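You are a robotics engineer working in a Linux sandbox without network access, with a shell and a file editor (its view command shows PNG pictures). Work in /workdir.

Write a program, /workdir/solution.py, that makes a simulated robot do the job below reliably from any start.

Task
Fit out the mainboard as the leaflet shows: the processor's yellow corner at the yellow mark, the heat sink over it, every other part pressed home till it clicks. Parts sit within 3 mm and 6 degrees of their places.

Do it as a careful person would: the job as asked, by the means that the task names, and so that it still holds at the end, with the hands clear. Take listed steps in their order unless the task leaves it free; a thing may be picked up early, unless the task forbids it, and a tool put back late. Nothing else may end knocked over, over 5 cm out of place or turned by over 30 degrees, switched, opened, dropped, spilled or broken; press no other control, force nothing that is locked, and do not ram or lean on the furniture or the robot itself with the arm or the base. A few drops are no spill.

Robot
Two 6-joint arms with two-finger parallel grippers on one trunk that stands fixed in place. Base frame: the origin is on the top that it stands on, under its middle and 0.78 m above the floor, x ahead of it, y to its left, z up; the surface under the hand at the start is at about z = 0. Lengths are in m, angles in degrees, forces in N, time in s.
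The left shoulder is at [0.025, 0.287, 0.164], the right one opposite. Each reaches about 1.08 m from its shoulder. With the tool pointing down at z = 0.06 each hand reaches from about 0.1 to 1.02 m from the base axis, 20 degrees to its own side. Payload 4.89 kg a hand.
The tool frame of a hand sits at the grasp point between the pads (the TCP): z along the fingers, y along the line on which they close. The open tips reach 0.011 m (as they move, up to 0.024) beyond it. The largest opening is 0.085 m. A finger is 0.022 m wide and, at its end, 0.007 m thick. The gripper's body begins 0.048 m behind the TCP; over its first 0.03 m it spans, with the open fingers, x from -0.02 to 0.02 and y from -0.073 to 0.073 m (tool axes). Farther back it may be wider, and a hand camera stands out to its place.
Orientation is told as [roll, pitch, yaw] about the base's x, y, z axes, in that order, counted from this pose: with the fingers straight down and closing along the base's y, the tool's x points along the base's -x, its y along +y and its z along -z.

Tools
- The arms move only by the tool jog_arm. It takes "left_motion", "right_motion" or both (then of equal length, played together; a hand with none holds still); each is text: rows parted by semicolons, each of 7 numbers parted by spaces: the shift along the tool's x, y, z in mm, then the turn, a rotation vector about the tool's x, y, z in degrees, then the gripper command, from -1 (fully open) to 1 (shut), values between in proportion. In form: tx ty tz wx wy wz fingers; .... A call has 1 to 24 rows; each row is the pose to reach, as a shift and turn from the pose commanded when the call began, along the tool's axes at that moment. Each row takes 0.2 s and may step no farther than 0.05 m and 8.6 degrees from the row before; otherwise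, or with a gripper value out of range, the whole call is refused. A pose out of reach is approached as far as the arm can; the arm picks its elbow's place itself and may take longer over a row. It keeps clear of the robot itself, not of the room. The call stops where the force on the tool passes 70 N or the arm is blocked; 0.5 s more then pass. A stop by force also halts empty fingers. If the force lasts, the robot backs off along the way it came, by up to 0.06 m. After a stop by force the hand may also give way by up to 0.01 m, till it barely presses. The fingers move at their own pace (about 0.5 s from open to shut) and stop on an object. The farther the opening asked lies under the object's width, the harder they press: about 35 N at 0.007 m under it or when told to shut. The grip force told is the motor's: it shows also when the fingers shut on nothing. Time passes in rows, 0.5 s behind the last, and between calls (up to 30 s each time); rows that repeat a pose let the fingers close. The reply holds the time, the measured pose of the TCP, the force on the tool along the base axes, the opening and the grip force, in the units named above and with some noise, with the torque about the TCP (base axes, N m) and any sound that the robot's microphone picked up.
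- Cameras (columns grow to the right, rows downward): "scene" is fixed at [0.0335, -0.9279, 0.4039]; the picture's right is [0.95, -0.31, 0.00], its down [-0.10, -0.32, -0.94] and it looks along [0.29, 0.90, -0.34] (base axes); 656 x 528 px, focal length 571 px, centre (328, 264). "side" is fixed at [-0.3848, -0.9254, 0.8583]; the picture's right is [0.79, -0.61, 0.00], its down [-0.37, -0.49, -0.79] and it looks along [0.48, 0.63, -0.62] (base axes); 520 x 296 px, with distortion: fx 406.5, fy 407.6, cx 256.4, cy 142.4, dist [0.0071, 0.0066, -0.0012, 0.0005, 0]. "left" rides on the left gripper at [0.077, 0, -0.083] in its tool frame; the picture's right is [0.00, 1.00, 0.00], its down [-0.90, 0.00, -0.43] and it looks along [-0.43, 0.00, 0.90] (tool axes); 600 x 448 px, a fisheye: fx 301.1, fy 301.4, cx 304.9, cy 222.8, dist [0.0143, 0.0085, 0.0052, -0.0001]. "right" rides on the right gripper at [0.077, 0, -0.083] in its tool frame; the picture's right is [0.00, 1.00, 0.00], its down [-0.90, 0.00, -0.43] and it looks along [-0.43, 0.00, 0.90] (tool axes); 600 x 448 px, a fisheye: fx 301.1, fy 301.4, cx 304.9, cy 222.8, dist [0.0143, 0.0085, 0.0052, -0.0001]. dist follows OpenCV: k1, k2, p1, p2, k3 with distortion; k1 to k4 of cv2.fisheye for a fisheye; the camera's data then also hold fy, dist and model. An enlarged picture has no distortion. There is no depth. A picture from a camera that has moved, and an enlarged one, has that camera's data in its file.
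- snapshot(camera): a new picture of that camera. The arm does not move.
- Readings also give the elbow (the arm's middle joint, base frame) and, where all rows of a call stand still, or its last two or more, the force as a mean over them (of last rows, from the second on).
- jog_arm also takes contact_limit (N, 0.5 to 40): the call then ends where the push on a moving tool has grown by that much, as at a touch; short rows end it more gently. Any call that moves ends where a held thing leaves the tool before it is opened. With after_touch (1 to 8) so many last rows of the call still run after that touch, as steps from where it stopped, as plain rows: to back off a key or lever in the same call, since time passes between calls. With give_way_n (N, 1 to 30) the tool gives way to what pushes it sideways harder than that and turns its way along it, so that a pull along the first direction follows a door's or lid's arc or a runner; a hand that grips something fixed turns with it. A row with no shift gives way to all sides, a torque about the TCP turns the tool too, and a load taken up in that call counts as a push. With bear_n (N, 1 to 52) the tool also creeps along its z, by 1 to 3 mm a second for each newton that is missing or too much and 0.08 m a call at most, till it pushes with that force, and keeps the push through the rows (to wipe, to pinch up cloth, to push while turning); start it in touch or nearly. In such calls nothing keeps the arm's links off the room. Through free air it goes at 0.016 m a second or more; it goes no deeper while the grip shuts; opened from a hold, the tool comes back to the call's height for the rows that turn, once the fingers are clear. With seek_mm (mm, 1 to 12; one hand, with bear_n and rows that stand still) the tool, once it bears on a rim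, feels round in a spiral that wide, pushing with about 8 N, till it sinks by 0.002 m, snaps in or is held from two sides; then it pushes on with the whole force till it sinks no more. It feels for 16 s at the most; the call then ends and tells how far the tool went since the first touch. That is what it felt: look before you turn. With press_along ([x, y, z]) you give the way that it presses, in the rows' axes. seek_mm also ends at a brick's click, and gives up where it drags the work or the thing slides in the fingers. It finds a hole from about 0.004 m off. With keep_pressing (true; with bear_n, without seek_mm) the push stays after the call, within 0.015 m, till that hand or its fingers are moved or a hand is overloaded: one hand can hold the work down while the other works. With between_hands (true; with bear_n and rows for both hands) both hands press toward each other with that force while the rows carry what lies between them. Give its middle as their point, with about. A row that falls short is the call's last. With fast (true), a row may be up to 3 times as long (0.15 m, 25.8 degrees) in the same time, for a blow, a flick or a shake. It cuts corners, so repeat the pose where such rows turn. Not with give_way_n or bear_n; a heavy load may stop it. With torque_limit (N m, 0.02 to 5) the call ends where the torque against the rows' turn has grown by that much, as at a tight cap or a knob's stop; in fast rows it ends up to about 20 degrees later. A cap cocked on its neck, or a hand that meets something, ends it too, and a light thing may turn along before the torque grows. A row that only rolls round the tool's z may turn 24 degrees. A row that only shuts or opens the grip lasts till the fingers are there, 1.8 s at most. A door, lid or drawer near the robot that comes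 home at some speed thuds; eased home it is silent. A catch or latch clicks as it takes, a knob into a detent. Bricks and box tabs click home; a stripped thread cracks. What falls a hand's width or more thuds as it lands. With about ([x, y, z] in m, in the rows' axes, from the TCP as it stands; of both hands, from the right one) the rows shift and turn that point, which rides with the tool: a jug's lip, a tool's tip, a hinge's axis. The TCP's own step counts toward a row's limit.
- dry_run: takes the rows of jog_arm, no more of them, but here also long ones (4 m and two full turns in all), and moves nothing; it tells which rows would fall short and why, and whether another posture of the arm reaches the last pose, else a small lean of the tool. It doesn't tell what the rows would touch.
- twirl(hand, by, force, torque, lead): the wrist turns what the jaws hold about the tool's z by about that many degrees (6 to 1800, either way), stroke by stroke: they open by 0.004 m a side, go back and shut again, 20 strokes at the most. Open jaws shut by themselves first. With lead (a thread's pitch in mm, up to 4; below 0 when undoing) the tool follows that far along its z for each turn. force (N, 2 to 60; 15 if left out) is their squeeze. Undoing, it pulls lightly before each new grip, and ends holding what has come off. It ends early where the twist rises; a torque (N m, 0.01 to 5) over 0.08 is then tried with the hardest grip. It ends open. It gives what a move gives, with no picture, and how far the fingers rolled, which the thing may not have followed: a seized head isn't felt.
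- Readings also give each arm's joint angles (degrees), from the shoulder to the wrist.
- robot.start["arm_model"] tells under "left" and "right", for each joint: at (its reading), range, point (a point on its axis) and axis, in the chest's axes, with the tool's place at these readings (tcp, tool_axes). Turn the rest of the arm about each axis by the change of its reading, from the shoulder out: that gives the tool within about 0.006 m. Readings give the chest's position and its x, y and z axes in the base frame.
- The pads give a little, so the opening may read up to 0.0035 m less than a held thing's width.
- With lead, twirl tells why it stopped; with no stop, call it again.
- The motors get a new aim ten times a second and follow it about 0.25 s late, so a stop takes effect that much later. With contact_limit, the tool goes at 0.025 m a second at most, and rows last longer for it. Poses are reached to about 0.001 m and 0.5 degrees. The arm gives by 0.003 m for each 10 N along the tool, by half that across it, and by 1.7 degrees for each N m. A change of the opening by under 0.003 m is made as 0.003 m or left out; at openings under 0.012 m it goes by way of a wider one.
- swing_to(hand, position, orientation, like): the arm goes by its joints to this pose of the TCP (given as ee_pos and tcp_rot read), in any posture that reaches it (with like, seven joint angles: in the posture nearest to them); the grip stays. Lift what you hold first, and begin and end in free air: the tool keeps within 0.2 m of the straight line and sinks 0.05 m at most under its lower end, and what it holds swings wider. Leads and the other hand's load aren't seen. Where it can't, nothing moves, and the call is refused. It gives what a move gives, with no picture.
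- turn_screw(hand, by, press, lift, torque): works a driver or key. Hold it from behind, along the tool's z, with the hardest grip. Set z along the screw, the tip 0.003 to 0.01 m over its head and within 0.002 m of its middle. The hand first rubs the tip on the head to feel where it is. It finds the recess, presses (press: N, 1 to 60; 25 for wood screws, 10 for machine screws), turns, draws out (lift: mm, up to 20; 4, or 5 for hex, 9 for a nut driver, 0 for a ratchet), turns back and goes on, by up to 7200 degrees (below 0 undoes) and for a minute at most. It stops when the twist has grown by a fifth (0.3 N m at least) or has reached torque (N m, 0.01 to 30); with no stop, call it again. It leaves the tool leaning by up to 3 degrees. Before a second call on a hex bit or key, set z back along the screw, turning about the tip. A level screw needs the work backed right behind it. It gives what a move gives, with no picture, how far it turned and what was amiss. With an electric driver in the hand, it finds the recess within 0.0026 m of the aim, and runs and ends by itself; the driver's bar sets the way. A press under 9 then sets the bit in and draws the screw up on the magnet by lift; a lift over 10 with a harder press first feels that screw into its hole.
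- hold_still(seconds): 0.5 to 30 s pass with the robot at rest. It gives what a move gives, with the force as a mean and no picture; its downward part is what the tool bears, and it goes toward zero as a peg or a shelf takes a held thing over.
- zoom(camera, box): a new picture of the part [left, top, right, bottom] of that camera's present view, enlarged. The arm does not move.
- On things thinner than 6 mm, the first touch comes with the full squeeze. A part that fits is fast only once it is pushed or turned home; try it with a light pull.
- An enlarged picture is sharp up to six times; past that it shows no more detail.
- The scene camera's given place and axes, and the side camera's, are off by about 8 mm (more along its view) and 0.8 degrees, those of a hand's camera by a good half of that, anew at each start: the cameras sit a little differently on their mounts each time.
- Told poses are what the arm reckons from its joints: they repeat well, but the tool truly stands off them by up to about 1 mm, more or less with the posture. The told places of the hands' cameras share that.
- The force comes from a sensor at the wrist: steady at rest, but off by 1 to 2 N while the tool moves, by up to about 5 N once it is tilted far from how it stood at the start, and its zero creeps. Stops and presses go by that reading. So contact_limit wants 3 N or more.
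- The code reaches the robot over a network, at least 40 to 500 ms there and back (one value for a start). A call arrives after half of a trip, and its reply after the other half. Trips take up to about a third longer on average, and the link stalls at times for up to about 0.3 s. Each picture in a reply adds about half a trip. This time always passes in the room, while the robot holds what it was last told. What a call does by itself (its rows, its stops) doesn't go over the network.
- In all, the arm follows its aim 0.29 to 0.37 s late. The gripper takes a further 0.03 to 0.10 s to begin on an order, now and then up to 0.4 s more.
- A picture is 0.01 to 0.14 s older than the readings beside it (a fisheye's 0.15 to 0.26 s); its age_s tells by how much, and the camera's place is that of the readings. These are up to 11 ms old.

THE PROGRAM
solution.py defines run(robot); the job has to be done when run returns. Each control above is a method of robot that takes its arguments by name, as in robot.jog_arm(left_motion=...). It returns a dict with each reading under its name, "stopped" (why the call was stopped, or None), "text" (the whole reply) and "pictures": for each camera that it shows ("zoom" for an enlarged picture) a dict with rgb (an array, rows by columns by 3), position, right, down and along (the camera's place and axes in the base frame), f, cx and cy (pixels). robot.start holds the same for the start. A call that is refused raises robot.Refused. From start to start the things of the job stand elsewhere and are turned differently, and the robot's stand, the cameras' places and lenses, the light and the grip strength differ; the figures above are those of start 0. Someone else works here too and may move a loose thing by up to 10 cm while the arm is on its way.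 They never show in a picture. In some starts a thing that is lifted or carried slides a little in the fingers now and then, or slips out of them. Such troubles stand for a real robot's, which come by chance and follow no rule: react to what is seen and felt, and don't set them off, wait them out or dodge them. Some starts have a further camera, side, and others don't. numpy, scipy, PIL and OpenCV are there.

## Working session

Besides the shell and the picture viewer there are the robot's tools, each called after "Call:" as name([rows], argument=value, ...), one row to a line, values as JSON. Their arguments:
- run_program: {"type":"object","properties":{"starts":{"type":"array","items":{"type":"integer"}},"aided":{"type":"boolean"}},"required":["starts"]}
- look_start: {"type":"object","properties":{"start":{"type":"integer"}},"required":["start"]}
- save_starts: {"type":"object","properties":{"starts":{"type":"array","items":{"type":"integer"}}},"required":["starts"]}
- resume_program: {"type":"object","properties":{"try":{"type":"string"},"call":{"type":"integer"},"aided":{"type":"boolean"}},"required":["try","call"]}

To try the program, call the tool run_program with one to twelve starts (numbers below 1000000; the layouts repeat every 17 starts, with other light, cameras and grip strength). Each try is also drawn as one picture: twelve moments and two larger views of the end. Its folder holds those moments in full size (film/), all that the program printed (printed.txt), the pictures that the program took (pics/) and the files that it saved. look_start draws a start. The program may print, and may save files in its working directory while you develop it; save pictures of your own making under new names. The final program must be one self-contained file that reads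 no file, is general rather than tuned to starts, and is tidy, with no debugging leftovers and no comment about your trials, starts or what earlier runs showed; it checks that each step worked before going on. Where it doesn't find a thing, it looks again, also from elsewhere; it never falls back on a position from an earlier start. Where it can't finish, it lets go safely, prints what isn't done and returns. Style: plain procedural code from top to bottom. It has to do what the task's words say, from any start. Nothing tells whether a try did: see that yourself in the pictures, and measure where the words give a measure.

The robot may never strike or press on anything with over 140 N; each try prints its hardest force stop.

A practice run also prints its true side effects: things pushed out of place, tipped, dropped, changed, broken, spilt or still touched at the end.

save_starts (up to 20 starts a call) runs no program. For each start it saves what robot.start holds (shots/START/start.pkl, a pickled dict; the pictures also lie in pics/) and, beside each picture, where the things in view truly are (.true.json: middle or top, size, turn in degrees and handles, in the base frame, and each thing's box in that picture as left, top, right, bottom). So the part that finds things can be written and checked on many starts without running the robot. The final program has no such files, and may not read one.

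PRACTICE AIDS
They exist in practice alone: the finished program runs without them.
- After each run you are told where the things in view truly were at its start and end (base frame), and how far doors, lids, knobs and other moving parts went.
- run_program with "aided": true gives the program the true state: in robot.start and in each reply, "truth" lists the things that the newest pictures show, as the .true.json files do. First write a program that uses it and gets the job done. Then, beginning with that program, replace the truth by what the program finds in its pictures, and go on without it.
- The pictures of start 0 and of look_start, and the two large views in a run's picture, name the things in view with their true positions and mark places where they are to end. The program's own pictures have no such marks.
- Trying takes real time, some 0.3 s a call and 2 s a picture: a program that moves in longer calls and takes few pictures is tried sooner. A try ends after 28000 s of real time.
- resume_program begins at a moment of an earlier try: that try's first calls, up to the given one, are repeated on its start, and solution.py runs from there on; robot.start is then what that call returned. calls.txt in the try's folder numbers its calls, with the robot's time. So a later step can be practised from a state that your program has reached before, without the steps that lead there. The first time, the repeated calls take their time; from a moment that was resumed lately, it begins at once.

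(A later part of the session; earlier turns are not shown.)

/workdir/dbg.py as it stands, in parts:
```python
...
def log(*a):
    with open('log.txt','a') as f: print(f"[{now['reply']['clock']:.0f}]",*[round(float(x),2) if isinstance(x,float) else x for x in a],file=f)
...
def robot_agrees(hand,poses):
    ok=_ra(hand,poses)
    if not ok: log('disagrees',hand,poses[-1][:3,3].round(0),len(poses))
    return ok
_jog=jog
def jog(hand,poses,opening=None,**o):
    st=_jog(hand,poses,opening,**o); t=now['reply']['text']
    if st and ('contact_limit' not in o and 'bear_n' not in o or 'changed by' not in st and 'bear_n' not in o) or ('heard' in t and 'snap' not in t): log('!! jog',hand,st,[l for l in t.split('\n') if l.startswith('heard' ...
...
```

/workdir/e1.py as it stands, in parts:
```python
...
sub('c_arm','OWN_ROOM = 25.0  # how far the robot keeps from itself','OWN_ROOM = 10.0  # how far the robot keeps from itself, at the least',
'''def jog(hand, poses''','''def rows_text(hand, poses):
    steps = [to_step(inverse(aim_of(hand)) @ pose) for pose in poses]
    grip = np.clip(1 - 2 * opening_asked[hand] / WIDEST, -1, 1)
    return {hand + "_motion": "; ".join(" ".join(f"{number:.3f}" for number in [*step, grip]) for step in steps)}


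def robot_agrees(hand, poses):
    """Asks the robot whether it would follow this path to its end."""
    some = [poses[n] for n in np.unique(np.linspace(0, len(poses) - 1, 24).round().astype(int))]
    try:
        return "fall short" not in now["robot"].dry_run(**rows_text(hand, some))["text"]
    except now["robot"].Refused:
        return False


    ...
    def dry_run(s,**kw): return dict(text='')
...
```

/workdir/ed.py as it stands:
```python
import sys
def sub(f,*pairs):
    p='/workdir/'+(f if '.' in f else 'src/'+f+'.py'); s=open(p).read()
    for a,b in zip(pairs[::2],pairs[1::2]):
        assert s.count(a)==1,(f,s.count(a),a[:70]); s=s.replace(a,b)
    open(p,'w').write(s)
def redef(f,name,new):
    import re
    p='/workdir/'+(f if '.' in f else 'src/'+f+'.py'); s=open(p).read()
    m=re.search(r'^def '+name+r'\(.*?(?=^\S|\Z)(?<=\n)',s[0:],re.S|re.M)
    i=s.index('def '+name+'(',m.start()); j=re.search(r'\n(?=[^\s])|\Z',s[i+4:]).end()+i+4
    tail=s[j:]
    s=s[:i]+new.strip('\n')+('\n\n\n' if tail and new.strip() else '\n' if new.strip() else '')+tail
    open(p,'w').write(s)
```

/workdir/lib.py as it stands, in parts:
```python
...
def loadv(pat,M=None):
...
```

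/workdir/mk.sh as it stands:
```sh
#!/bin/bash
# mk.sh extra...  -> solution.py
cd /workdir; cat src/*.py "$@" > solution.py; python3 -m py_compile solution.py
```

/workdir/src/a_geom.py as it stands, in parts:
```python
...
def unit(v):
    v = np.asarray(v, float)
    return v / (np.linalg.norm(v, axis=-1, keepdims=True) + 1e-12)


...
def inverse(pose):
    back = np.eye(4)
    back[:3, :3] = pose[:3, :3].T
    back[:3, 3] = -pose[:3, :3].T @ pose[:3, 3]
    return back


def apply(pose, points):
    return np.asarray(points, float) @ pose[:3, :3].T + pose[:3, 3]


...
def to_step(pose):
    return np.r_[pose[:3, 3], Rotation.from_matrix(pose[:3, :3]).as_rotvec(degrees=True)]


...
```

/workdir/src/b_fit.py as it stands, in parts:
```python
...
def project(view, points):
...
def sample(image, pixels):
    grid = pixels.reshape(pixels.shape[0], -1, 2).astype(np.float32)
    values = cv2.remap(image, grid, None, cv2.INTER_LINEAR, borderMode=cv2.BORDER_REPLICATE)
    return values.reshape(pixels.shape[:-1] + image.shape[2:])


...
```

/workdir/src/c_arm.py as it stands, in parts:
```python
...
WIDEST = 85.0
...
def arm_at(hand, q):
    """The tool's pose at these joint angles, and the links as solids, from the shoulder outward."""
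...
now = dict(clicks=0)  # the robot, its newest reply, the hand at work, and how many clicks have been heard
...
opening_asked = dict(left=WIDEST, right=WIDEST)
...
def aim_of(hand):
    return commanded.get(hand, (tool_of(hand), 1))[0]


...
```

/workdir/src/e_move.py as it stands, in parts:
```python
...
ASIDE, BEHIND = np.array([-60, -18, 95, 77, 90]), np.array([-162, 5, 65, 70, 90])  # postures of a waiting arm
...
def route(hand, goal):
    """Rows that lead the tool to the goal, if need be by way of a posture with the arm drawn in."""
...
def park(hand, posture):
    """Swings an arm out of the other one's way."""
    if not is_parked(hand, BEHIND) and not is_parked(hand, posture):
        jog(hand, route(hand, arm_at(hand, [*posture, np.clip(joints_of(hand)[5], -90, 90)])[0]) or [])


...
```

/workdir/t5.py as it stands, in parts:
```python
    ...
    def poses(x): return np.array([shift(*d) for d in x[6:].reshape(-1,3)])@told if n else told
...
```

```bash
cd /workdir; cp -r src bak/c5; sed -n 1,400p runs/016_start1/log.txt | grep -v disagrees | grep -n "" | sed -n '38,75p' | cut -c1-170; echo ...; grep -v disagrees runs/016_start1/log.txt | tail -32 | cut -c1-170
```

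```text
38:[296] press [460.6  25.9  49.5] F [-1.2  1.   9. ] w 13.9  
39:[296] light [460.6  25.9  49.5] F [-1.2  1.   9. ] w 13.9  [ 0.  -0.2  1.  -0.  -0.2  0. ]
40:[298] press [460.4  25.8  47.1] F [-4.3  0.6 30.4] w 13.9 heard: snap  
41:[298] pressed [460.4  25.8  47.1] F [-4.3  0.6 30.4] w 13.9 heard: snap  [-0.  -0.3 -1.4 -0.3  0.2  0. ]
42:[300] open [460.3  25.7  47.1] F [0.3 0.4 0.1] w 20.9  
43:[302] !! jog right fell short [] [460.  24.  79.] []
44:[307] 057_seated_regulator1 moved [-0.  -0.1  1.3 -0.4 -0.  -0. ] score 0.84
45:[307] note offset [ 0.04  0.19 -0.14 -0.05 -0.21 -0.  ]
46:[307] note DONE regulator heat sink
47:[314] 058_close_regulator2 2 [1.17, 1.17, 1.15] at [ 360.8 -355.8   14.9] up [-0.7   0.71 -0.  ] x [-0.   -0.01 -1.  ]
48:[314] == PLAN regulator heat sink 2 right (1, -120, 1) cost 2.00 to None [ 468. -363.    7. -101.   42.  101.] cpu 92
49:[319] 059_pre_regulator2 moved [-0.2 -0.1  0.1  0.1 -0.   0. ] score 0.85
50:[322] down [ 370.2 -364.7   36.9] F [-0.6  0.1 -0.2] w 46.4  
51:[324] shut [ 369.3 -364.5   37.1] F [-0.6 -0.1 -0.5] w 42.0  
52:[326] lifted [ 369.8 -364.8   61.4] F [-0.8 -0.5 -0.9] w 42.0  
53:[328] 060_hand_regulator2 moved [-0.1  0.2  0.   0.2  0.1 -0.1] score 0.70
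54:[332] touch [ 468.8 -364.    29.1] F [-1.  -0.2  0.8] w 42.0 touch [-0.   0.1 -0.1 -0.2  0.  -0.1]
55:[333] open [ 468.8 -364.    29. ] F [-0.9 -0.3  0.1] w 51.9  
56:[341] 061_close_regulator2 2 [1.21, 1.21, 1.07] at [ 459.9 -355.2    7. ] up [-0.71  0.71 -0.  ] x [ 0. -0. -1.]
57:[341] == PLAN regulator heat sink 2 right (1, 60, 0) cost 2.00 to None [ 160. -130.   -0.    0.    0.   90.] cpu 95
58:[346] 062_pre_regulator2 moved [ 0.3  0.   0.1 -0.   0.  -0. ] score 0.85
59:[349] down [ 451.9 -346.3   28.3] F [0.7 0.1 0.8] w 56.0  
60:[351] shut [ 451.7 -346.3   28.6] F [ 1.3 -0.1  1.5] w 42.0  
61:[352] lifted [ 451.3 -346.4   53. ] F [1.  0.1 0.1] w 42.0  
62:[359] 063_hand_regulator2 moved [ 0.  -0.1 -0.  -0.3  0.  -0.1] score 0.79
63:[363] touch [ 160.1 -108.3   24.8] F [1.6 0.2 1.4] w 42.0 touch [ 0.1 -0.1  0.3  0.3  0.1  0.1]
64:[364] open [ 160.1 -108.3   24.8] F [1.3 0.5 0.5] w 51.9  
65:[374] 064_close_regulator2 2 [1.24, 1.14, 1.14] at [ 160.1 -129.8   12. ] up [-0. -0.  1.] x [ 0. -1. -0.]
66:[374] == PLAN regulator heat sink 2 right (0, 0, 1) cost 0.92 to board [ 65. -26.  14.   0.   0. 180.] cpu 98
67:[378] 065_pre_regulator2 moved [ 0.1  0.  -0.1  0.  -0.  -0.2] score 0.86
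68:[381] down [ 159.9 -130.    33.8] F [0.1 0.6 0.4] w 27.5  
69:[382] shut [ 160. -130.   34.] F [-0.1  0.5  1.2] w 13.9  
70:[384] lifted [ 159.9 -130.1   58.6] F [0.  0.1 0.4] w 13.9  
71:[388] 066_hand_regulator2 moved [-0.  -0.1 -0.1 -0.2  0.1  0. ] score 0.83
72:[388] 067_seat_board moved [ 0.2 -0.1 -0.1 -0.   0.  -0. ] score 0.65
73:[393] touch [460.7 -26.1  49.4] F [0.  0.8 1.1] w 13.9 touch [-0.1  0.1  1.3  0.   0.   0.1]
74:[395] press [460.8 -26.2  49.2] F [-0.9  2.   7.6] w 13.9  
75:[395] light [460.8 -26.2  49.2] F [-0.9  2.   7.6] w 13.9  [-0.3  0.1  1.1 -0.2  0.2  0.1]
...
[1687] shut [ 469.9 -179.7   28.3] F [ 0.6 -0.1  0.6] w 13.3  
[1689] lifted [ 469.5 -180.1   52.6] F [1.2 0.3 0.3] w 13.3  
[1690] 186_hand_pin3 moved [-0.1  0.1  0.   0.   1.2 -0.2] score 0.65
[1694] touch [ 469.2 -180.    28.3] F [0.5 0.1 1.4] w 13.3 touch [0.2 0.2 0.4 0.3 0.  0.1]
[1695] open [ 469.1 -180.    28.2] F [0.7 0.  0.8] w 23.2  
[1702] 187_close_pin3 2 [1.14, 1.14, 1.14] at [ 460.5 -179.9    7. ] up [1. 0. 0.] x [ 0.  0. -1.]
[1702] == PLAN push pin 3 right (1, -90, 0) cost 1.86 to None [ 452. -180.    7.    0.   90.    0.] cpu 297
[1708] 188_pre_pin3 moved [ 0.  -0.  -0.  -0.   0.   0.1] score 0.74
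[1711] down [ 469.8 -180.2   28.3] F [0.5 0.  0.1] w 27.5  
[1712] shut [ 469.8 -180.2   28.5] F [0.9 0.6 0.9] w 13.3  
[1714] lifted [ 469.8 -180.4   53.6] F [ 0.6  0.3 -0.7] w 13.3  
[1715] 189_hand_pin3 moved [-0.2  0.1 -0.1  0.   1.1 -0.2] score 0.67
[1719] touch [ 468.8 -180.    28.6] F [1.  0.5 1.3] w 13.3 touch [ 0.3 -0.  -0.1 -0.  -0.1 -0.1]
[1720] open [ 468.8 -180.    28.5] F [0.6 0.6 0.5] w 23.2  
[1727] 190_close_pin3 2 [1.13, 1.13, 1.12] at [ 459.9 -180.     7. ] up [ 1.   -0.01 -0.  ] x [-0.  0. -1.]
[1727] == PLAN push pin 3 right (1, -90, 0) cost 1.86 to None [ 452. -180.    7.    0.   90.    0.] cpu 300
[1733] 191_pre_pin3 moved [ 0.   0.  -0.  -0.   0.  -0.2] score 0.74
[1736] down [ 469.5 -180.1   27.9] F [0.8 0.9 0.4] w 28.4  
[1737] shut [ 469.4 -180.1   27.9] F [0.7 1.1 1. ] w 13.3  
[1739] lifted [ 469.4 -180.5   52.5] F [ 0.8  0.6 -0.5] w 13.3  
[1740] 192_hand_pin3 moved [-0.1 -0.1 -0.2 -0.   1.   0.1] score 0.67
[1744] touch [ 469.4 -179.9   28.1] F [0.9 0.5 1.6] w 13.3 touch [ 0.2  0.2  0.3 -0.  -0.2  0.4]
[1745] open [ 469.3 -179.8   28. ] F [0.7 0.2 0.7] w 23.2  
[1752] 193_close_pin3 2 [1.12, 1.11, 1.11] at [ 460.8 -179.8    7. ] up [ 1.  0. -0.] x [-0. -0. -1.]
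[1752] == PLAN push pin 3 right (1, -90, 0) cost 1.86 to None [ 452. -180.    7.    0.   90.    0.] cpu 304
[1758] 194_pre_pin3 moved [-0.3  0.3 -0.1 -0.   0.  -0.2] score 0.72
[1761] down [ 469.9 -179.4   27.8] F [1.1 0.2 0.1] w 28.1  
[1762] shut [ 469.8 -179.4   27.8] F [1.1 0.6 0.2] w 13.3  
[1764] lifted [ 469.9 -179.6   52.8] F [0.9 0.7 0.2] w 13.3  
[1765] 195_hand_pin3 moved [-0.1 -0.  -0.1 -0.   1.1  0.1] score 0.65
[1769] touch [ 468.4 -180.6   28.1] F [0.6 0.8 1.2] w 13.3 touch [ 0.1 -0.5 -0.6 -0.1  0.   0.3]
[1770] open [ 468.4 -180.6   28.1] F [0.6 0.8 0.3] w 23.2  
```

```bash
cd /workdir; grep -v disagrees runs/016_start1/log.txt | grep -n "pin3\|pin 3\|TROUBLE\|setting\|put failed" | sed -n '1,34p' | cut -c1-170; grep  disagrees runs/016_start1/log.txt | awk '{$NF=""; print}' | sed 's/  */ /g' | uniq -c | tail -12
```

```text
85:[423] note TROUBLE chipset heat sink no way there
88:[478] note TROUBLE chipset heat sink no way there
146:[664] note TROUBLE coin cell no way there
149:[714] note TROUBLE coin cell no way there
329:[1182] 141_close_pin3 2 [1.07, 1.07, 1.01] at [ 373.7 -466.     7. ] up [ 0.73 -0.68 -0.  ] x [-0.  0. -1.]
330:[1182] == PLAN push pin 3 right (1, -90, 0) cost 1.86 to None [ 452. -180.    7.    0.   90.    0.] cpu 214
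331:[1186] 142_pre_pin3 moved [-0.   0.1 -0.1  0.   0.  -0. ] score 0.71
335:[1196] 143_hand_pin3 moved [ 0.1 -0.   0.1 -0.   0.1  0.1] score 0.65
338:[1207] 144_close_pin3 2 [1.15, 1.15, 1.14] at [ 460.3 -179.4    7. ] up [ 1. -0.  0.] x [ 0.  0. -1.]
339:[1207] == PLAN push pin 3 left (1, 60, 0) cost 2.50 to tray [ 100. -104.   17.    0.    0.  165.] cpu 217
340:[1226] note TROUBLE push pin 3 no way there
341:[1250] 145_close_pin3 2 [1.0, 0.98, 0.98] at [ 460.6 -179.3    6. ] up [ 1.   -0.01  0.01] x [ 0.01 -0.07 -1.  ]
342:[1250] == PLAN push pin 3 left (1, -60, 1) cost 2.50 to tray [ 100. -104.   17.    0.    0.  -15.] cpu 227
343:[1268] note TROUBLE push pin 3 no way there
381:[1386] 158_close_pin3 2 [1.1, 1.1, 1.1] at [ 460.2 -179.2    7. ] up [ 1.   -0.01 -0.  ] x [-0.  0. -1.]
382:[1386] == PLAN push pin 3 left (1, 60, 0) cost 2.50 to tray [ 100. -104.   17.    0.    0.  165.] cpu 245
383:[1406] note TROUBLE push pin 3 no way there
384:[1431] 159_close_pin3 2 [1.16, 1.15, 1.15] at [ 460.3 -179.4    7. ] up [ 1.  0. -0.] x [-0. -0. -1.]
385:[1431] == PLAN push pin 3 left (1, -60, 1) cost 2.50 to tray [ 100. -104.   17.    0.    0.  -15.] cpu 257
386:[1452] note TROUBLE push pin 3 no way there
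387:[1478] 160_close_pin3 2 [1.11, 1.11, 1.1] at [ 460.4 -179.3    7. ] up [ 1.  0. -0.] x [-0. -0. -1.]
388:[1478] == PLAN push pin 3 right (1, -90, 0) cost 1.86 to None [ 452. -180.    7.    0.   90.    0.] cpu 269
389:[1483] 161_pre_pin3 moved [-0.3  0.1 -0.1 -0.   0.  -0. ] score 0.77
393:[1490] 162_hand_pin3 moved [ 0.4  0.   0.8  0.   0.9 -0.1] score 0.65
396:[1502] 163_close_pin3 2 [1.07, 1.06, 1.04] at [ 460.3 -180.1    6. ] up [1.   0.   0.01] x [ 0.01 -0.1  -1.  ]
397:[1502] == PLAN push pin 3 right (1, -90, 0) cost 1.86 to None [ 452. -180.    7.    0.   90.    0.] cpu 272
398:[1508] 164_pre_pin3 moved [-0.3  0.2 -0.1 -0.   0.   0. ] score 0.75
402:[1516] 165_hand_pin3 moved [-0.2  0.1 -0.3  0.   0.9 -0.1] score 0.65
405:[1527] 166_close_pin3 2 [1.12, 1.12, 1.11] at [ 460.1 -180.1    7. ] up [1.   0.01 0.  ] x [ 0.  0. -1.]
406:[1527] == PLAN push pin 3 right (1, -90, 0) cost 1.86 to None [ 452. -180.    7.    0.   90.    0.] cpu 275
407:[1533] 167_pre_pin3 moved [-0.1  0.2 -0.1 -0.   0.   0. ] score 0.73
411:[1540] 168_hand_pin3 moved [-0.1  0.1 -0.   0.   1.1 -0.2] score 0.65
414:[1552] 169_close_pin3 2 [0.98, 0.95, 0.94] at [ 460.7 -180.     6.2] up [1.   0.   0.01] x [ 0.01  0.03 -1.  ]
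415:[1552] == PLAN push pin 3 right (1, -90, 0) cost 1.86 to None [ 452. -180.    7.    0.   90.    0.] cpu 278
      7 [1406] disagrees left [ 499. -179. 68.] 
      4 [1406] disagrees left [390. 226. 361.] 
      4 [1406] disagrees left [263. 95. 361.] 
     20 [1406] disagrees left [ 499. -179. 68.] 
      7 [1437] disagrees left [ 499. -179. 68.] 
      4 [1437] disagrees left [390. 226. 361.] 
      4 [1437] disagrees left [263. 95. 361.] 
     20 [1437] disagrees left [ 499. -179. 68.] 
      7 [1452] disagrees left [ 499. -179. 68.] 
      4 [1452] disagrees left [390. 226. 361.] 
      4 [1452] disagrees left [263. 95. 361.] 
     20 [1452] disagrees left [ 499. -179. 68.] 
```

```bash
cd /workdir; cat > x1.py <<'EOF'

def unwrapped(hand,poses):
    steps=[];last=np.zeros(3)
    for p in poses:
        s=to_step(inverse(aim_of(hand))@p); r=s[3:]; o=r-360*unit(r)
        last=s[3:]=min((r,o),key=lambda v:np.linalg.norm(v-last)).copy(); steps.append(s)
    return {hand+"_motion":"; ".join(" ".join(f"{n:.3f}" for n in [*s,-1]) for s in steps)}
def ask(tag,hand,rows):
    some=[rows[n] for n in np.unique(np.linspace(0,len(rows)-1,24).round().astype(int))]
    for nm,f in (('wrapped',rows_text),('unwrapped',unwrapped)):
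        try: t=now['robot'].dry_run(**f(hand,some))['text']
        except now['robot'].Refused as e: t='REFUSED '+str(e)
        print(tag,nm,len(rows),' | '.join(l for l in t.split('\n') if not re.match(r'(left_|right_|chest|clock)',l))[:420])
def robot_agrees(hand,poses): return True
def run(robot):
    now.update(robot=robot, reply=robot.start, hand=None)
    park('left',BEHIND); park('right',ASIDE)
    for w in (0,90,-150,150):
        goal=arm_at('left',[25,10,100,95,90,w])[0]
        rows=route('left',goal); ask(f'behind->front w{w} rot {np.abs(to_step(inverse(aim_of("left"))@goal)[3:]).max():.0f}','left',rows)
EOF
./mk.sh dbg.py x1.py
```

```text
(no output)
```

Call:
run_program(starts=[0])

```text
start 0: the program ran to its end; ended at 15 s after 11 calls; force stops 0; side effects: none; picture: runs/017_start0/film.png
truly, at the start (base frame, m): processor middle [0.288, -0.214, 0.017], turned -89.0 degrees; round heat sink middle [0.526, -0.253, 0.018], turned -93.0 degrees; chipset heat sink middle [0.309, -0.4, 0.013], turned -123.0 degrees; regulator heat sink middle [0.339, -0.17, 0.012], turned 10.0 degrees; regulator heat sink middle [0.335, -0.263, 0.015], turned 88.0 degrees; coin cell middle [0.289, -0.272, 0.017], turned -89.0 degrees; beeper middle [0.634, -0.313, 0.007], turned 167.0 degrees; red memory stick middle [0.233, 0.27, 0.026], turned -76.0 degrees; red memory stick middle [0.24, 0.244, 0.026], turned -76.0 degrees; red memory stick middle [0.246, 0.218, 0.026], turned -76.0 degrees; red memory stick middle [0.253, 0.192, 0.026], turned -76.0 degrees; push pin middle [0.372, -0.452, 0.007], turned -112.0 degrees; push pin middle [0.21, -0.436, 0.007], turned -57.0 degrees; push pin middle [0.509, -0.155, 0.007], turned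 -125.0 degrees; push pin middle [0.449, -0.172, 0.007], turned 117.0 degrees; processor fan middle [0.491, -0.385, 0.008], turned 95.0 degrees
truly, at the end (base frame, m): processor middle [0.288, -0.214, 0.017], turned -89.0 degrees; round heat sink middle [0.526, -0.253, 0.018], turned -93.0 degrees; chipset heat sink middle [0.309, -0.4, 0.013], turned -123.0 degrees; regulator heat sink middle [0.339, -0.17, 0.012], turned 10.0 degrees; regulator heat sink middle [0.335, -0.263, 0.015], turned 88.0 degrees; coin cell middle [0.289, -0.272, 0.017], turned -89.0 degrees; beeper middle [0.634, -0.313, 0.007], turned 167.0 degrees; red memory stick middle [0.233, 0.27, 0.026], turned -76.0 degrees; red memory stick middle [0.24, 0.244, 0.026], turned -76.0 degrees; red memory stick middle [0.246, 0.218, 0.026], turned -76.0 degrees; red memory stick middle [0.253, 0.192, 0.026], turned -76.0 degrees; push pin middle [0.372, -0.452, 0.007], turned -112.0 degrees; push pin middle [0.21, -0.436, 0.007], turned -57.0 degrees; push pin middle [0.509, -0.155, 0.007], turned -125.0 degrees; push pin middle [0.449, -0.172, 0.007], turned 117.0 degrees; processor fan middle [0.491, -0.385, 0.008], turned 95.0 degrees
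behind->front w0 rot 157 wrapped 40 left hand would fall short: row 22, 23, 24 (row 22: joint 6 at its end (1 is at the shoulder); short by 0.048 m and 180.0 degrees; another posture of the arm reaches the last pose)
behind->front w0 rot 157 unwrapped 40 every row is in reach
behind->front w90 rot 111 wrapped 41 every row is in reach
behind->front w90 rot 111 unwrapped 41 every row is in reach
behind->front w-150 rot 14 wrapped 50 left hand would fall short: row 13, 14, 15, 16, 17, 18, 19, 20, 21, 22, 23, 24 (row 13: joint 6 at its end (1 is at the shoulder); short by 0.035 m and 105.0 degrees; another posture of the arm reaches the last pose)
behind->front w-150 rot 14 unwrapped 50 every row is in reach
behind->front w150 rot 52 wrapped 41 every row is in reach
behind->front w150 rot 52 unwrapped 41 every row is in reach
```

```bash
cd /workdir; python3 - <<'EOF'
from ed import *
redef('c_arm','rows_text','''
def rows_text(hand, poses):
    """The rows for these poses. Their turns run on past half a circle without a jump."""
    rows, last = [], np.zeros(3)
    for pose in poses:
        step = to_step(inverse(aim_of(hand)) @ pose)
        last = min((step[3:], step[3:] - 360 * unit(step[3:])), key=lambda turned: np.linalg.norm(turned - last))
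        rows.append([*step[:3], *last, np.clip(1 - 2 * opening_asked[hand] / WIDEST, -1, 1)])
    return {hand + "_motion": "; ".join(" ".join(f"{number:.3f}" for number in row) for row in rows)}
''')
sub('c_arm','''    except now["robot"].Refused:
        return False''','''    except now["robot"].Refused:
        return True''')
sub('dbg.py','''    if not ok: log('disagrees',hand,poses[-1][:3,3].round(0),len(poses))''','''    if not ok:
        key=(hand,tuple(poses[-1][:3,3].round(0)),round(now['reply']['clock']))
        if key not in SEEN:
            SEEN.add(key); some=[poses[n] for n in np.unique(np.linspace(0,len(poses)-1,24).round().astype(int))]
            log('disagrees',hand,aim_of(hand)[:3,3].round(0),'->',poses[-1][:3,3].round(0),len(poses),now['robot'].dry_run(**rows_text(hand,some))['text'][22:200])''')
EOF
grep -v disagrees runs/016_start1/log.txt | grep -n "" | sed -n '165,235p' | cut -c1-170
```

```text
165:[794] 095_seated_coincell moved [-0.4 -0.5 -1.3 -0.7  0.7 -0. ] score 0.88
166:[794] note offset [-0.12 -0.35 -0.04 -2.06  2.07 -0.04]
167:[794] note DONE coin cell
168:[812] 096_close_stick1 2 [1.41, 1.39, 1.39] at [330.9 256.8  26. ] up [-0.  0.  1.] x [ 1.   -0.07  0.  ]
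169:[812] == PLAN memory stick 1 left (1, 0, 0) cost 0.93 to board [ -5. -66.  14.   0.   0.   0.] cpu 184
170:[814] 097_pre_stick1 moved [ 0.2 -0.1  0.   0.   0.1 -0.1] score 0.82
171:[817] down [331.2 256.9  54.3] F [ 0.1 -0.1 -0.3] w 15.1  
172:[818] shut [331.2 256.9  54.3] F [ 0.3 -0.3 -0.1] w 5.2  
173:[820] lifted [330.9 256.6  79.2] F [ 0.1 -0.8 -1.1] w 5.2  
174:[824] 098_hand_stick1 moved [-4.5 -0.1  0.  -0.   8.   0.4] score 0.54
175:[824] 099_seat_board moved [ 0.2 -2.2 -0.  -0.   0.   0.1] score 0.48
176:[828] touch [391.8 -67.5  68.3] F [-0.1 -0.2 -0.2] w 5.2 touch [ 0.7  0.6  7.6  0.2 -0.1  0.1]
177:[830] press [392.4 -67.3  65.2] F [2.6 2.1 7.2] w 5.2  
178:[830] light [392.4 -67.3  65.2] F [2.6 2.1 7.2] w 5.2  [1.1 0.9 4.5 0.4 0.1 0.1]
179:[832] press [392.2 -67.3  60.7] F [-0.8  3.5 28.7] w 5.2  
180:[835] press [391.8 -66.5  48.4] F [ 0.7  0.3 28.5] w 5.2  
181:[837] press [391.9 -66.5  44.8] F [-0.3 -0.7  0.8] w 7.5 stopped in row 3 (left hand): the force on the tool passed its limit at 70 N (the readings are from after the
182:[838] pressed [391.9 -66.5  44.8] F [-1.7  3.6  0.5] w 7.5  [  1.4   1.1 -15.9  -0.3  -0.9   0.1]
183:[839] open [391.8 -66.5  44.8] F [-0.4 -0.7 -0.9] w 18.0  
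184:[847] 100_seated_stick1 moved [-0.8 -0.9 16.7 -0.1  1.9  0.4] score 0.46
185:[847] note offset [ 0.09  0.25  0.79 -0.44  0.96  0.51]
186:[850] tips [391.  -68.1  77.7] F [-0.3 -0.4  1.1] w 0.0 touch 
187:[852] press [390.9 -68.5  77.3] F [-4.9  0.  32.6] w 0.0  
188:[855] press [390.6 -67.2  77.2] F [-3.3 -0.2 41.4] w 0.0  
189:[857] press [390.4 -66.7  77. ] F [-2.6 -0.4 50.1] w 0.0  
190:[860] !! jog left fell short [] [388. -64. 100.] []
191:[865] 101_seated_stick1 moved [ 0.3 -0.2  0.6  0.6 -0.7 -0.4] score 0.48
192:[865] note offset [0.63 0.27 1.43 0.2  0.22 0.12]
193:[868] tips [391.6 -68.2  78.4] F [ 0.1 -1.5  0.6] w 0.0 touch 
194:[870] press [391.5 -68.2  77.5] F [-3.3  0.1 32.3] w 0.0  
195:[873] press [391.5 -67.7  77.2] F [-5.3 -1.5 43.4] w 0.0  
196:[876] press [391.4 -66.9  77.1] F [-1.1 -3.4 49. ] w 0.0  
197:[878] !! jog left fell short [] [388. -64. 100.] []
198:[883] 102_seated_stick1 moved [-0.7  0.3 -3.2 -0.1 -0.5 -0.1] score 0.53
199:[883] note offset [ 0.07  0.59 -1.76  0.14 -0.24  0.06]
200:[883] note DONE memory stick
201:[890] 103_close_stick2 2 [1.47, 1.47, 1.47] at [327.6 202.9  26. ] up [-0.  0.  1.] x [ 1.   -0.07  0.  ]
202:[890] == PLAN memory stick 2 left (1, 0, 0) cost 0.93 to board [ -5. -88.  14.   0.   0.   0.] cpu 188
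203:[894] 104_pre_stick2 moved [0.  0.  0.  0.1 0.  0.1] score 0.83
204:[898] down [327.8 202.4  54. ] F [ 0.1 -0.9 -0.3] w 15.7  
205:[899] shut [327.8 202.6  54. ] F [-0.1 -0.2 -0.1] w 5.2  
206:[900] lifted [327.3 202.5  78.7] F [-0.2 -1.  -1.4] w 5.2  
207:[905] 105_hand_stick2 moved [-0.3 -0.1 -0.1 -0.1  0.5  0.3] score 0.61
208:[905] 106_seat_board moved [-0.2  2.7  0.1  0.  -0.   0. ] score 0.43
209:[909] touch [390.6 -87.8  65.4] F [-0.2 -1.2  0.3] w 5.2 touch [ 0.1 -0.5  5.1  0.  -0.1  0.1]
210:[910] press [390.8 -87.9  64.5] F [-3.9 -1.4  9.4] w 5.2  
211:[910] light [390.8 -87.9  64.5] F [-3.9 -1.4  9.4] w 5.2  [ 0.4 -0.8  4.2 -0.2 -0.2  0.1]
212:[912] press [391.1 -87.8  57.6] F [-1.5 -0.3 28.9] w 5.2 heard: snap  
213:[912] pressed [391.1 -87.8  57.6] F [-1.5 -0.3 28.9] w 5.2 heard: snap  [ 1.  -0.9 -2.7 -0.4 -0.6  0.1]
214:[914] open [391.1 -87.7  57.7] F [ 0.4 -0.7  0. ] w 9.9  
215:[916] !! jog left fell short [] [390. -86.  90.] []
216:[921] 107_seated_stick2 moved [-0.2  0.4  1.8  0.2  0.7 -0.1] score 0.71
217:[921] note offset [ 0.54 -0.44 -0.86 -0.16  0.11 -0.  ]
218:[921] note DONE memory stick
219:[928] 108_close_stick3 2 [1.49, 1.49, 1.49] at [332.8 283.6  26. ] up [-0.  0.  1.] x [ 1.   -0.07  0.  ]
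220:[928] == PLAN memory stick 3 left (1, 0, 0) cost 0.93 to board [-5. 66. 14.  0.  0.  0.] cpu 191
221:[932] 109_pre_stick3 moved [0.2 0.2 0.  0.1 0.  0. ] score 0.83
222:[935] down [332.6 283.3  54.3] F [ 0.5 -0.7  0.1] w 19.1  
223:[936] shut [332.6 283.4  54.3] F [0.5 0.1 0.5] w 5.2  
224:[938] lifted [332.6 283.3  79.2] F [-0.6 -1.1 -0.9] w 5.2  
225:[942] 110_hand_stick3 moved [-0.   0.   0.1  0.   0.6  0.2] score 0.61
226:[942] 111_seat_board moved [ 0.6 -0.6 -0.   0.   0.   0.1] score 0.68
227:[946] touch [389.6  66.2  67.9] F [-0.2 -1.5 -0.5] w 5.2 touch [-0.6 -0.1  7.5 -0.2  0.1 -0.2]
228:[947] press [389.6  66.   65.9] F [-2.   0.2  7.2] w 5.2  
229:[947] light [389.6  66.   65.9] F [-2.   0.2  7.2] w 5.2  [-0.5 -0.2  5.5 -0.1 -0.  -0.2]
230:[949] press [390.1  66.5  58.5] F [-3.9 -1.5 28.5] w 5.2 heard: snap  
231:[949] pressed [390.1  66.5  58.5] F [-3.9 -1.5 28.5] w 5.2 heard: snap  [ 0.3  0.2 -1.9 -0.2 -0.3  0. ]
232:[951] open [390.   66.5  58.5] F [ 0.7 -1.1 -0.1] w 14.8  
233:[952] !! jog left fell short [] [389.  68.  92.] []
234:[958] 112_seated_stick3 moved [ 0.   0.   0.8  0.   0.6 -0.2] score 0.72
235:[958] note offset [ 0.11  0.23 -1.05 -0.18  0.28 -0.13]
```

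```bash
cd /workdir; cat grid.py; d=runs/016_start1; python3 grid.py v/t.png 3 600 $d/098_hand_stick1a.jpg $d/099_seat_boarda.jpg $d/106_seat_boarda.jpg $d/100_seated_stick1a.jpg $d/100_seated_stick1b.jpg $d/107_seated_stick2a.jpg
```

```text
import cv2,numpy as np,sys
# usage: grid.py out cols size [flip] files...
out,cols,size=sys.argv[1],int(sys.argv[2]),int(sys.argv[3]); fs=sys.argv[4:]; flip=False
if fs[0]=='flip': flip=True; fs=fs[1:]
ims=[]
for f in fs:
    im=cv2.imread(f)
    if flip: im=np.ascontiguousarray(im[::-1,::-1])
    s=size/max(im.shape[:2]); im=cv2.resize(im,None,fx=s,fy=s,interpolation=cv2.INTER_AREA if s<1 else cv2.INTER_CUBIC)
    cv2.putText(im,f.split('/')[-1][:-4],(3,14),0,0.5,(0,255,255),1)
    ims.append(im)
H=max(i.shape[0] for i in ims); W=max(i.shape[1] for i in ims)
ims=[np.pad(i,((0,H-i.shape[0]),(0,W-i.shape[1]),(0,0))) for i in ims]
while len(ims)%cols: ims.append(np.zeros_like(ims[0]))
cv2.imwrite(out,np.vstack([np.hstack(ims[i:i+cols]) for i in range(0,len(ims),cols)]))
```

View /workdir/v/t.png

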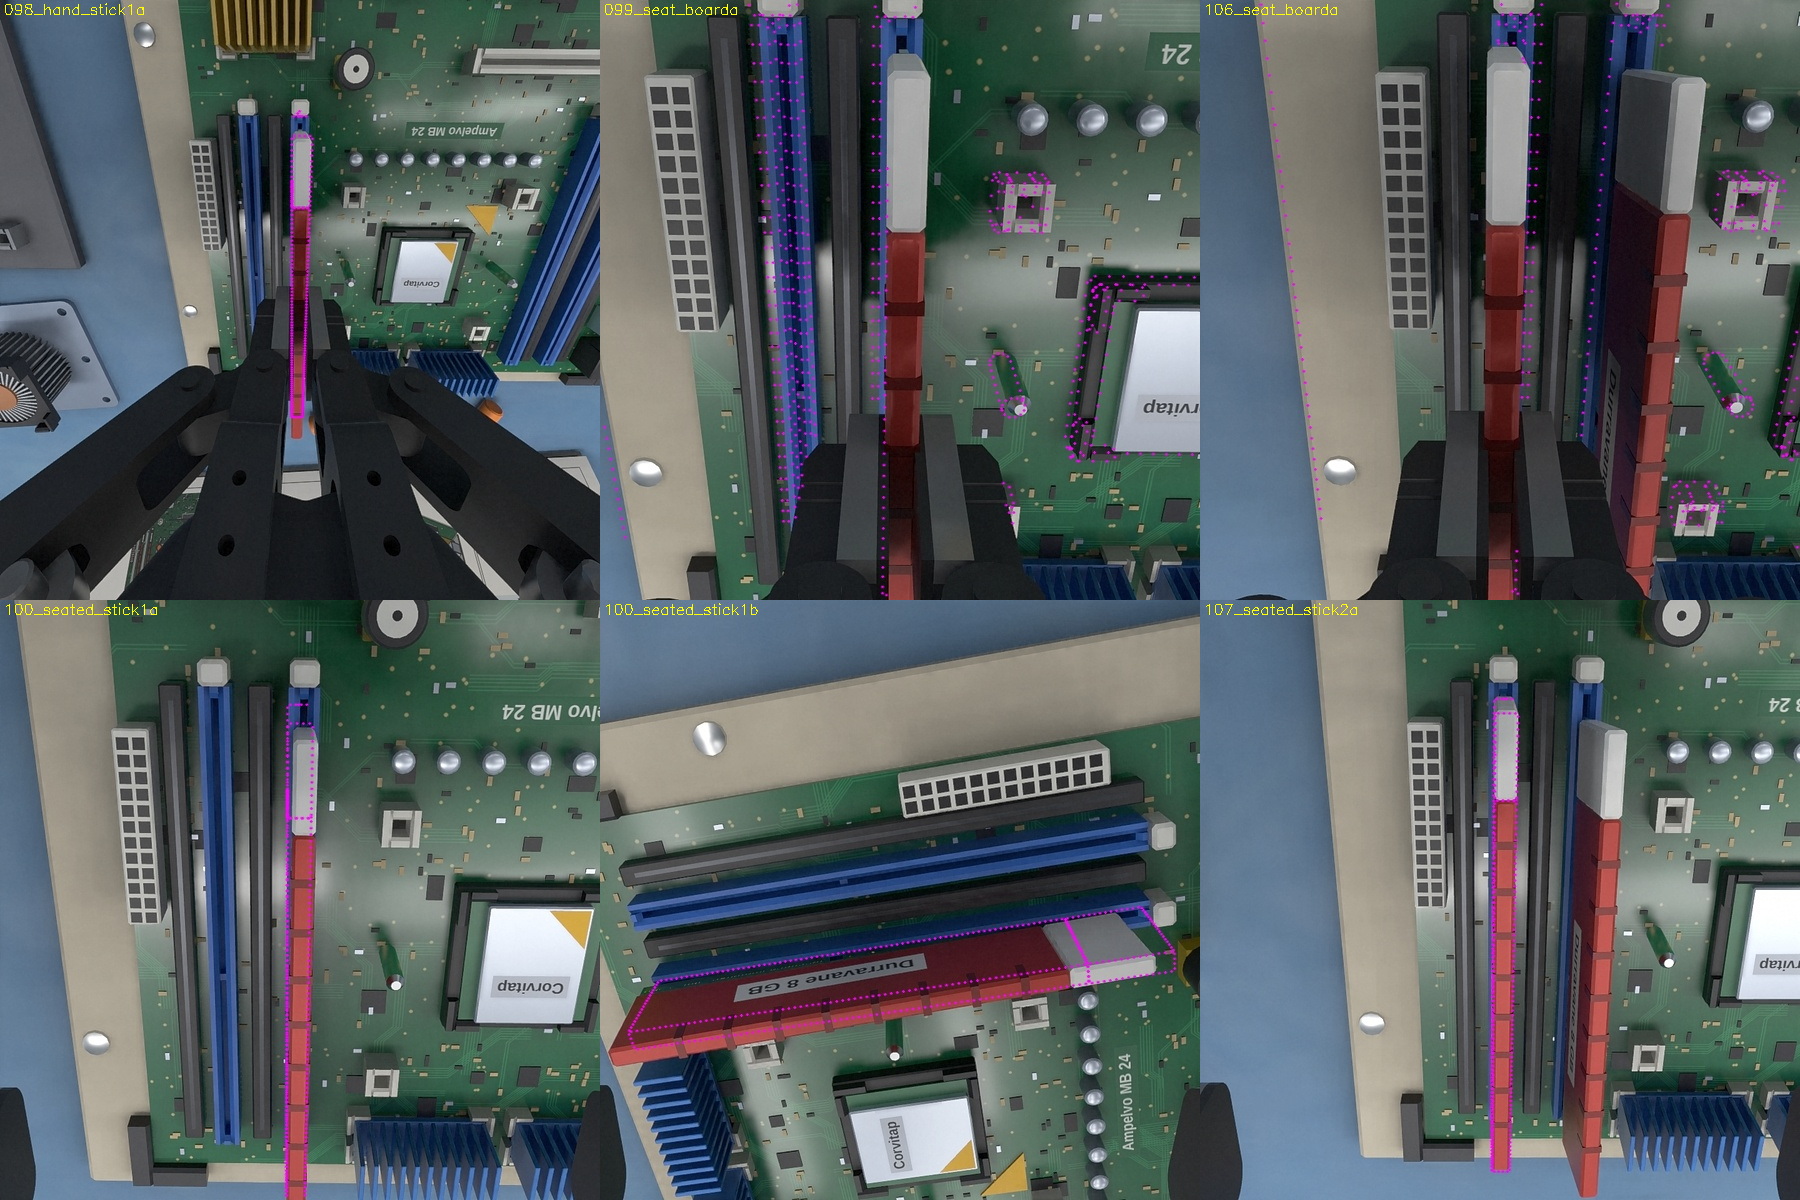

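```bash
cd /workdir; cat > q1.py <<'EOF'
exec(open('lib.py').read())
for f in ('runs/016_start1/107_seated_stick2a.pkl','runs/016_start1/107_seated_stick2b.pkl','runs/016_start1/103_close_stick2a.pkl','runs/016_start0/*_close_stick3a.pkl'):
  for v in loadv(f):
    T=v.get('fitted',v['things'][v['name']]['pose'])
    xs=np.arange(-70,70,.1); g=np.dstack(np.meshgrid(xs,np.arange(-6,6,.1))+[np.full((120,len(xs)),35.6)]) if 0 else np.dstack([*np.meshgrid(xs,np.arange(-6,6,.1)),np.full((120,len(xs)),35.6)])
    im=sample(v['rgb'],project(v,apply(T,g)).astype('f4')); p=im[50:70,:,0].mean(0); d=np.gradient(cv2.GaussianBlur(p[None],(0,0),2)[0])
    pk=[round(xs[i],1) for i in range(3,len(d)-3) if abs(d[i])==abs(d[i-3:i+4]).max() and abs(d[i])>2.2]; print(pk)
    IM=globals().setdefault('IM',[]); IM.append(im[:,:,::-1])
cv2.imwrite('v/t.png',np.vstack(IM))
EOF
python3 q1.py; for s in 0 1 2 3 4 5 7; do grep -v disagrees runs/016_start$s/log.txt | awk -v s=$s '/PLAN/{n=0;p=$4" "$5} / press /{n++; if(/snap/) printf "%s:%d ", substr(p,1,4), n} / tips /{n=0; printf "(tips)"} END{print " <- " s}'; done
```

```text
[np.float64(-67.2), np.float64(-66.2), np.float64(-46.6), np.float64(-45.7), np.float64(-36.4), np.float64(-34.3), np.float64(-24.4), np.float64(-22.3), np.float64(-12.4), np.float64(-10.2), np.float64(-0.3), np.float64(1.8), np.float64(11.7), np.float64(13.9), np.float64(23.8), np.float64(25.9), np.float64(35.8), np.float64(38.0), np.float64(47.9), np.float64(50.1), np.float64(66.1)]
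[np.float64(-69.3), np.float64(-67.0), np.float64(-47.5), np.float64(-46.5), np.float64(-45.9), np.float64(-36.7), np.float64(-34.6), np.float64(-24.7), np.float64(-22.6), np.float64(-12.6), np.float64(-10.6), np.float64(-0.6), np.float64(1.5), np.float64(11.5), np.float64(13.6), np.float64(23.5), np.float64(25.6), np.float64(35.6), np.float64(37.7), np.float64(47.6), np.float64(49.7), np.float64(65.4), np.float64(67.5)]
[np.float64(-66.6), np.float64(-46.1), np.float64(-36.8), np.float64(-34.6), np.float64(-24.8), np.float64(-22.6), np.float64(-12.8), np.float64(-10.6), np.float64(-0.8), np.float64(1.4), np.float64(11.2), np.float64(13.4), np.float64(23.2), np.float64(25.3), np.float64(35.3), np.float64(37.3), np.float64(47.3), np.float64(49.3), np.float64(65.0), np.float64(66.2)]
[np.float64(-66.6), np.float64(-47.4), np.float64(-46.2), np.float64(-45.6), np.float64(-36.7), np.float64(-34.6), np.float64(-24.7), np.float64(-22.6), np.float64(-12.7), np.float64(-10.6), np.float64(-0.7), np.float64(1.4), np.float64(11.3), np.float64(13.4), np.float64(23.3), np.float64(25.3), np.float64(35.3), np.float64(37.3), np.float64(47.3), np.float64(49.3), np.float64(66.2), np.float64(67.6)]
[np.float64(-66.8), np.float64(-47.7), np.float64(-46.4), np.float64(-45.8), np.float64(-37.0), np.float64(-34.9), np.float64(-25.0), np.float64(-22.9), np.float64(-13.0), np.float64(-10.9), np.float64(-1.0), np.float64(1.1), np.float64(11.0), np.float64(13.0), np.float64(23.0), np.float64(25.0), np.float64(34.9), np.float64(37.0), np.float64(46.9), np.float64(48.9), np.float64(67.3)]
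regu:2 regu:2 chip:2 beep:2 (tips)coin:1 memo:2 memo:3 memo:2 memo:2 push:2 push:2 push:2  <- 0
regu:2 regu:2 chip:2 beep:2 (tips)coin:1 (tips)(tips)memo:2 memo:2 memo:2 push:2 push:2 push:2  <- 1
regu:2 regu:2 chip:2  <- 2
 <- 3
(tips) <- 4
regu:2  <- 5
regu:2 regu:2 chip:2 beep:2 (tips)coin:1 memo:2 memo:2 memo:2 memo:2 push:2 push:2 push:2  <- 7
```

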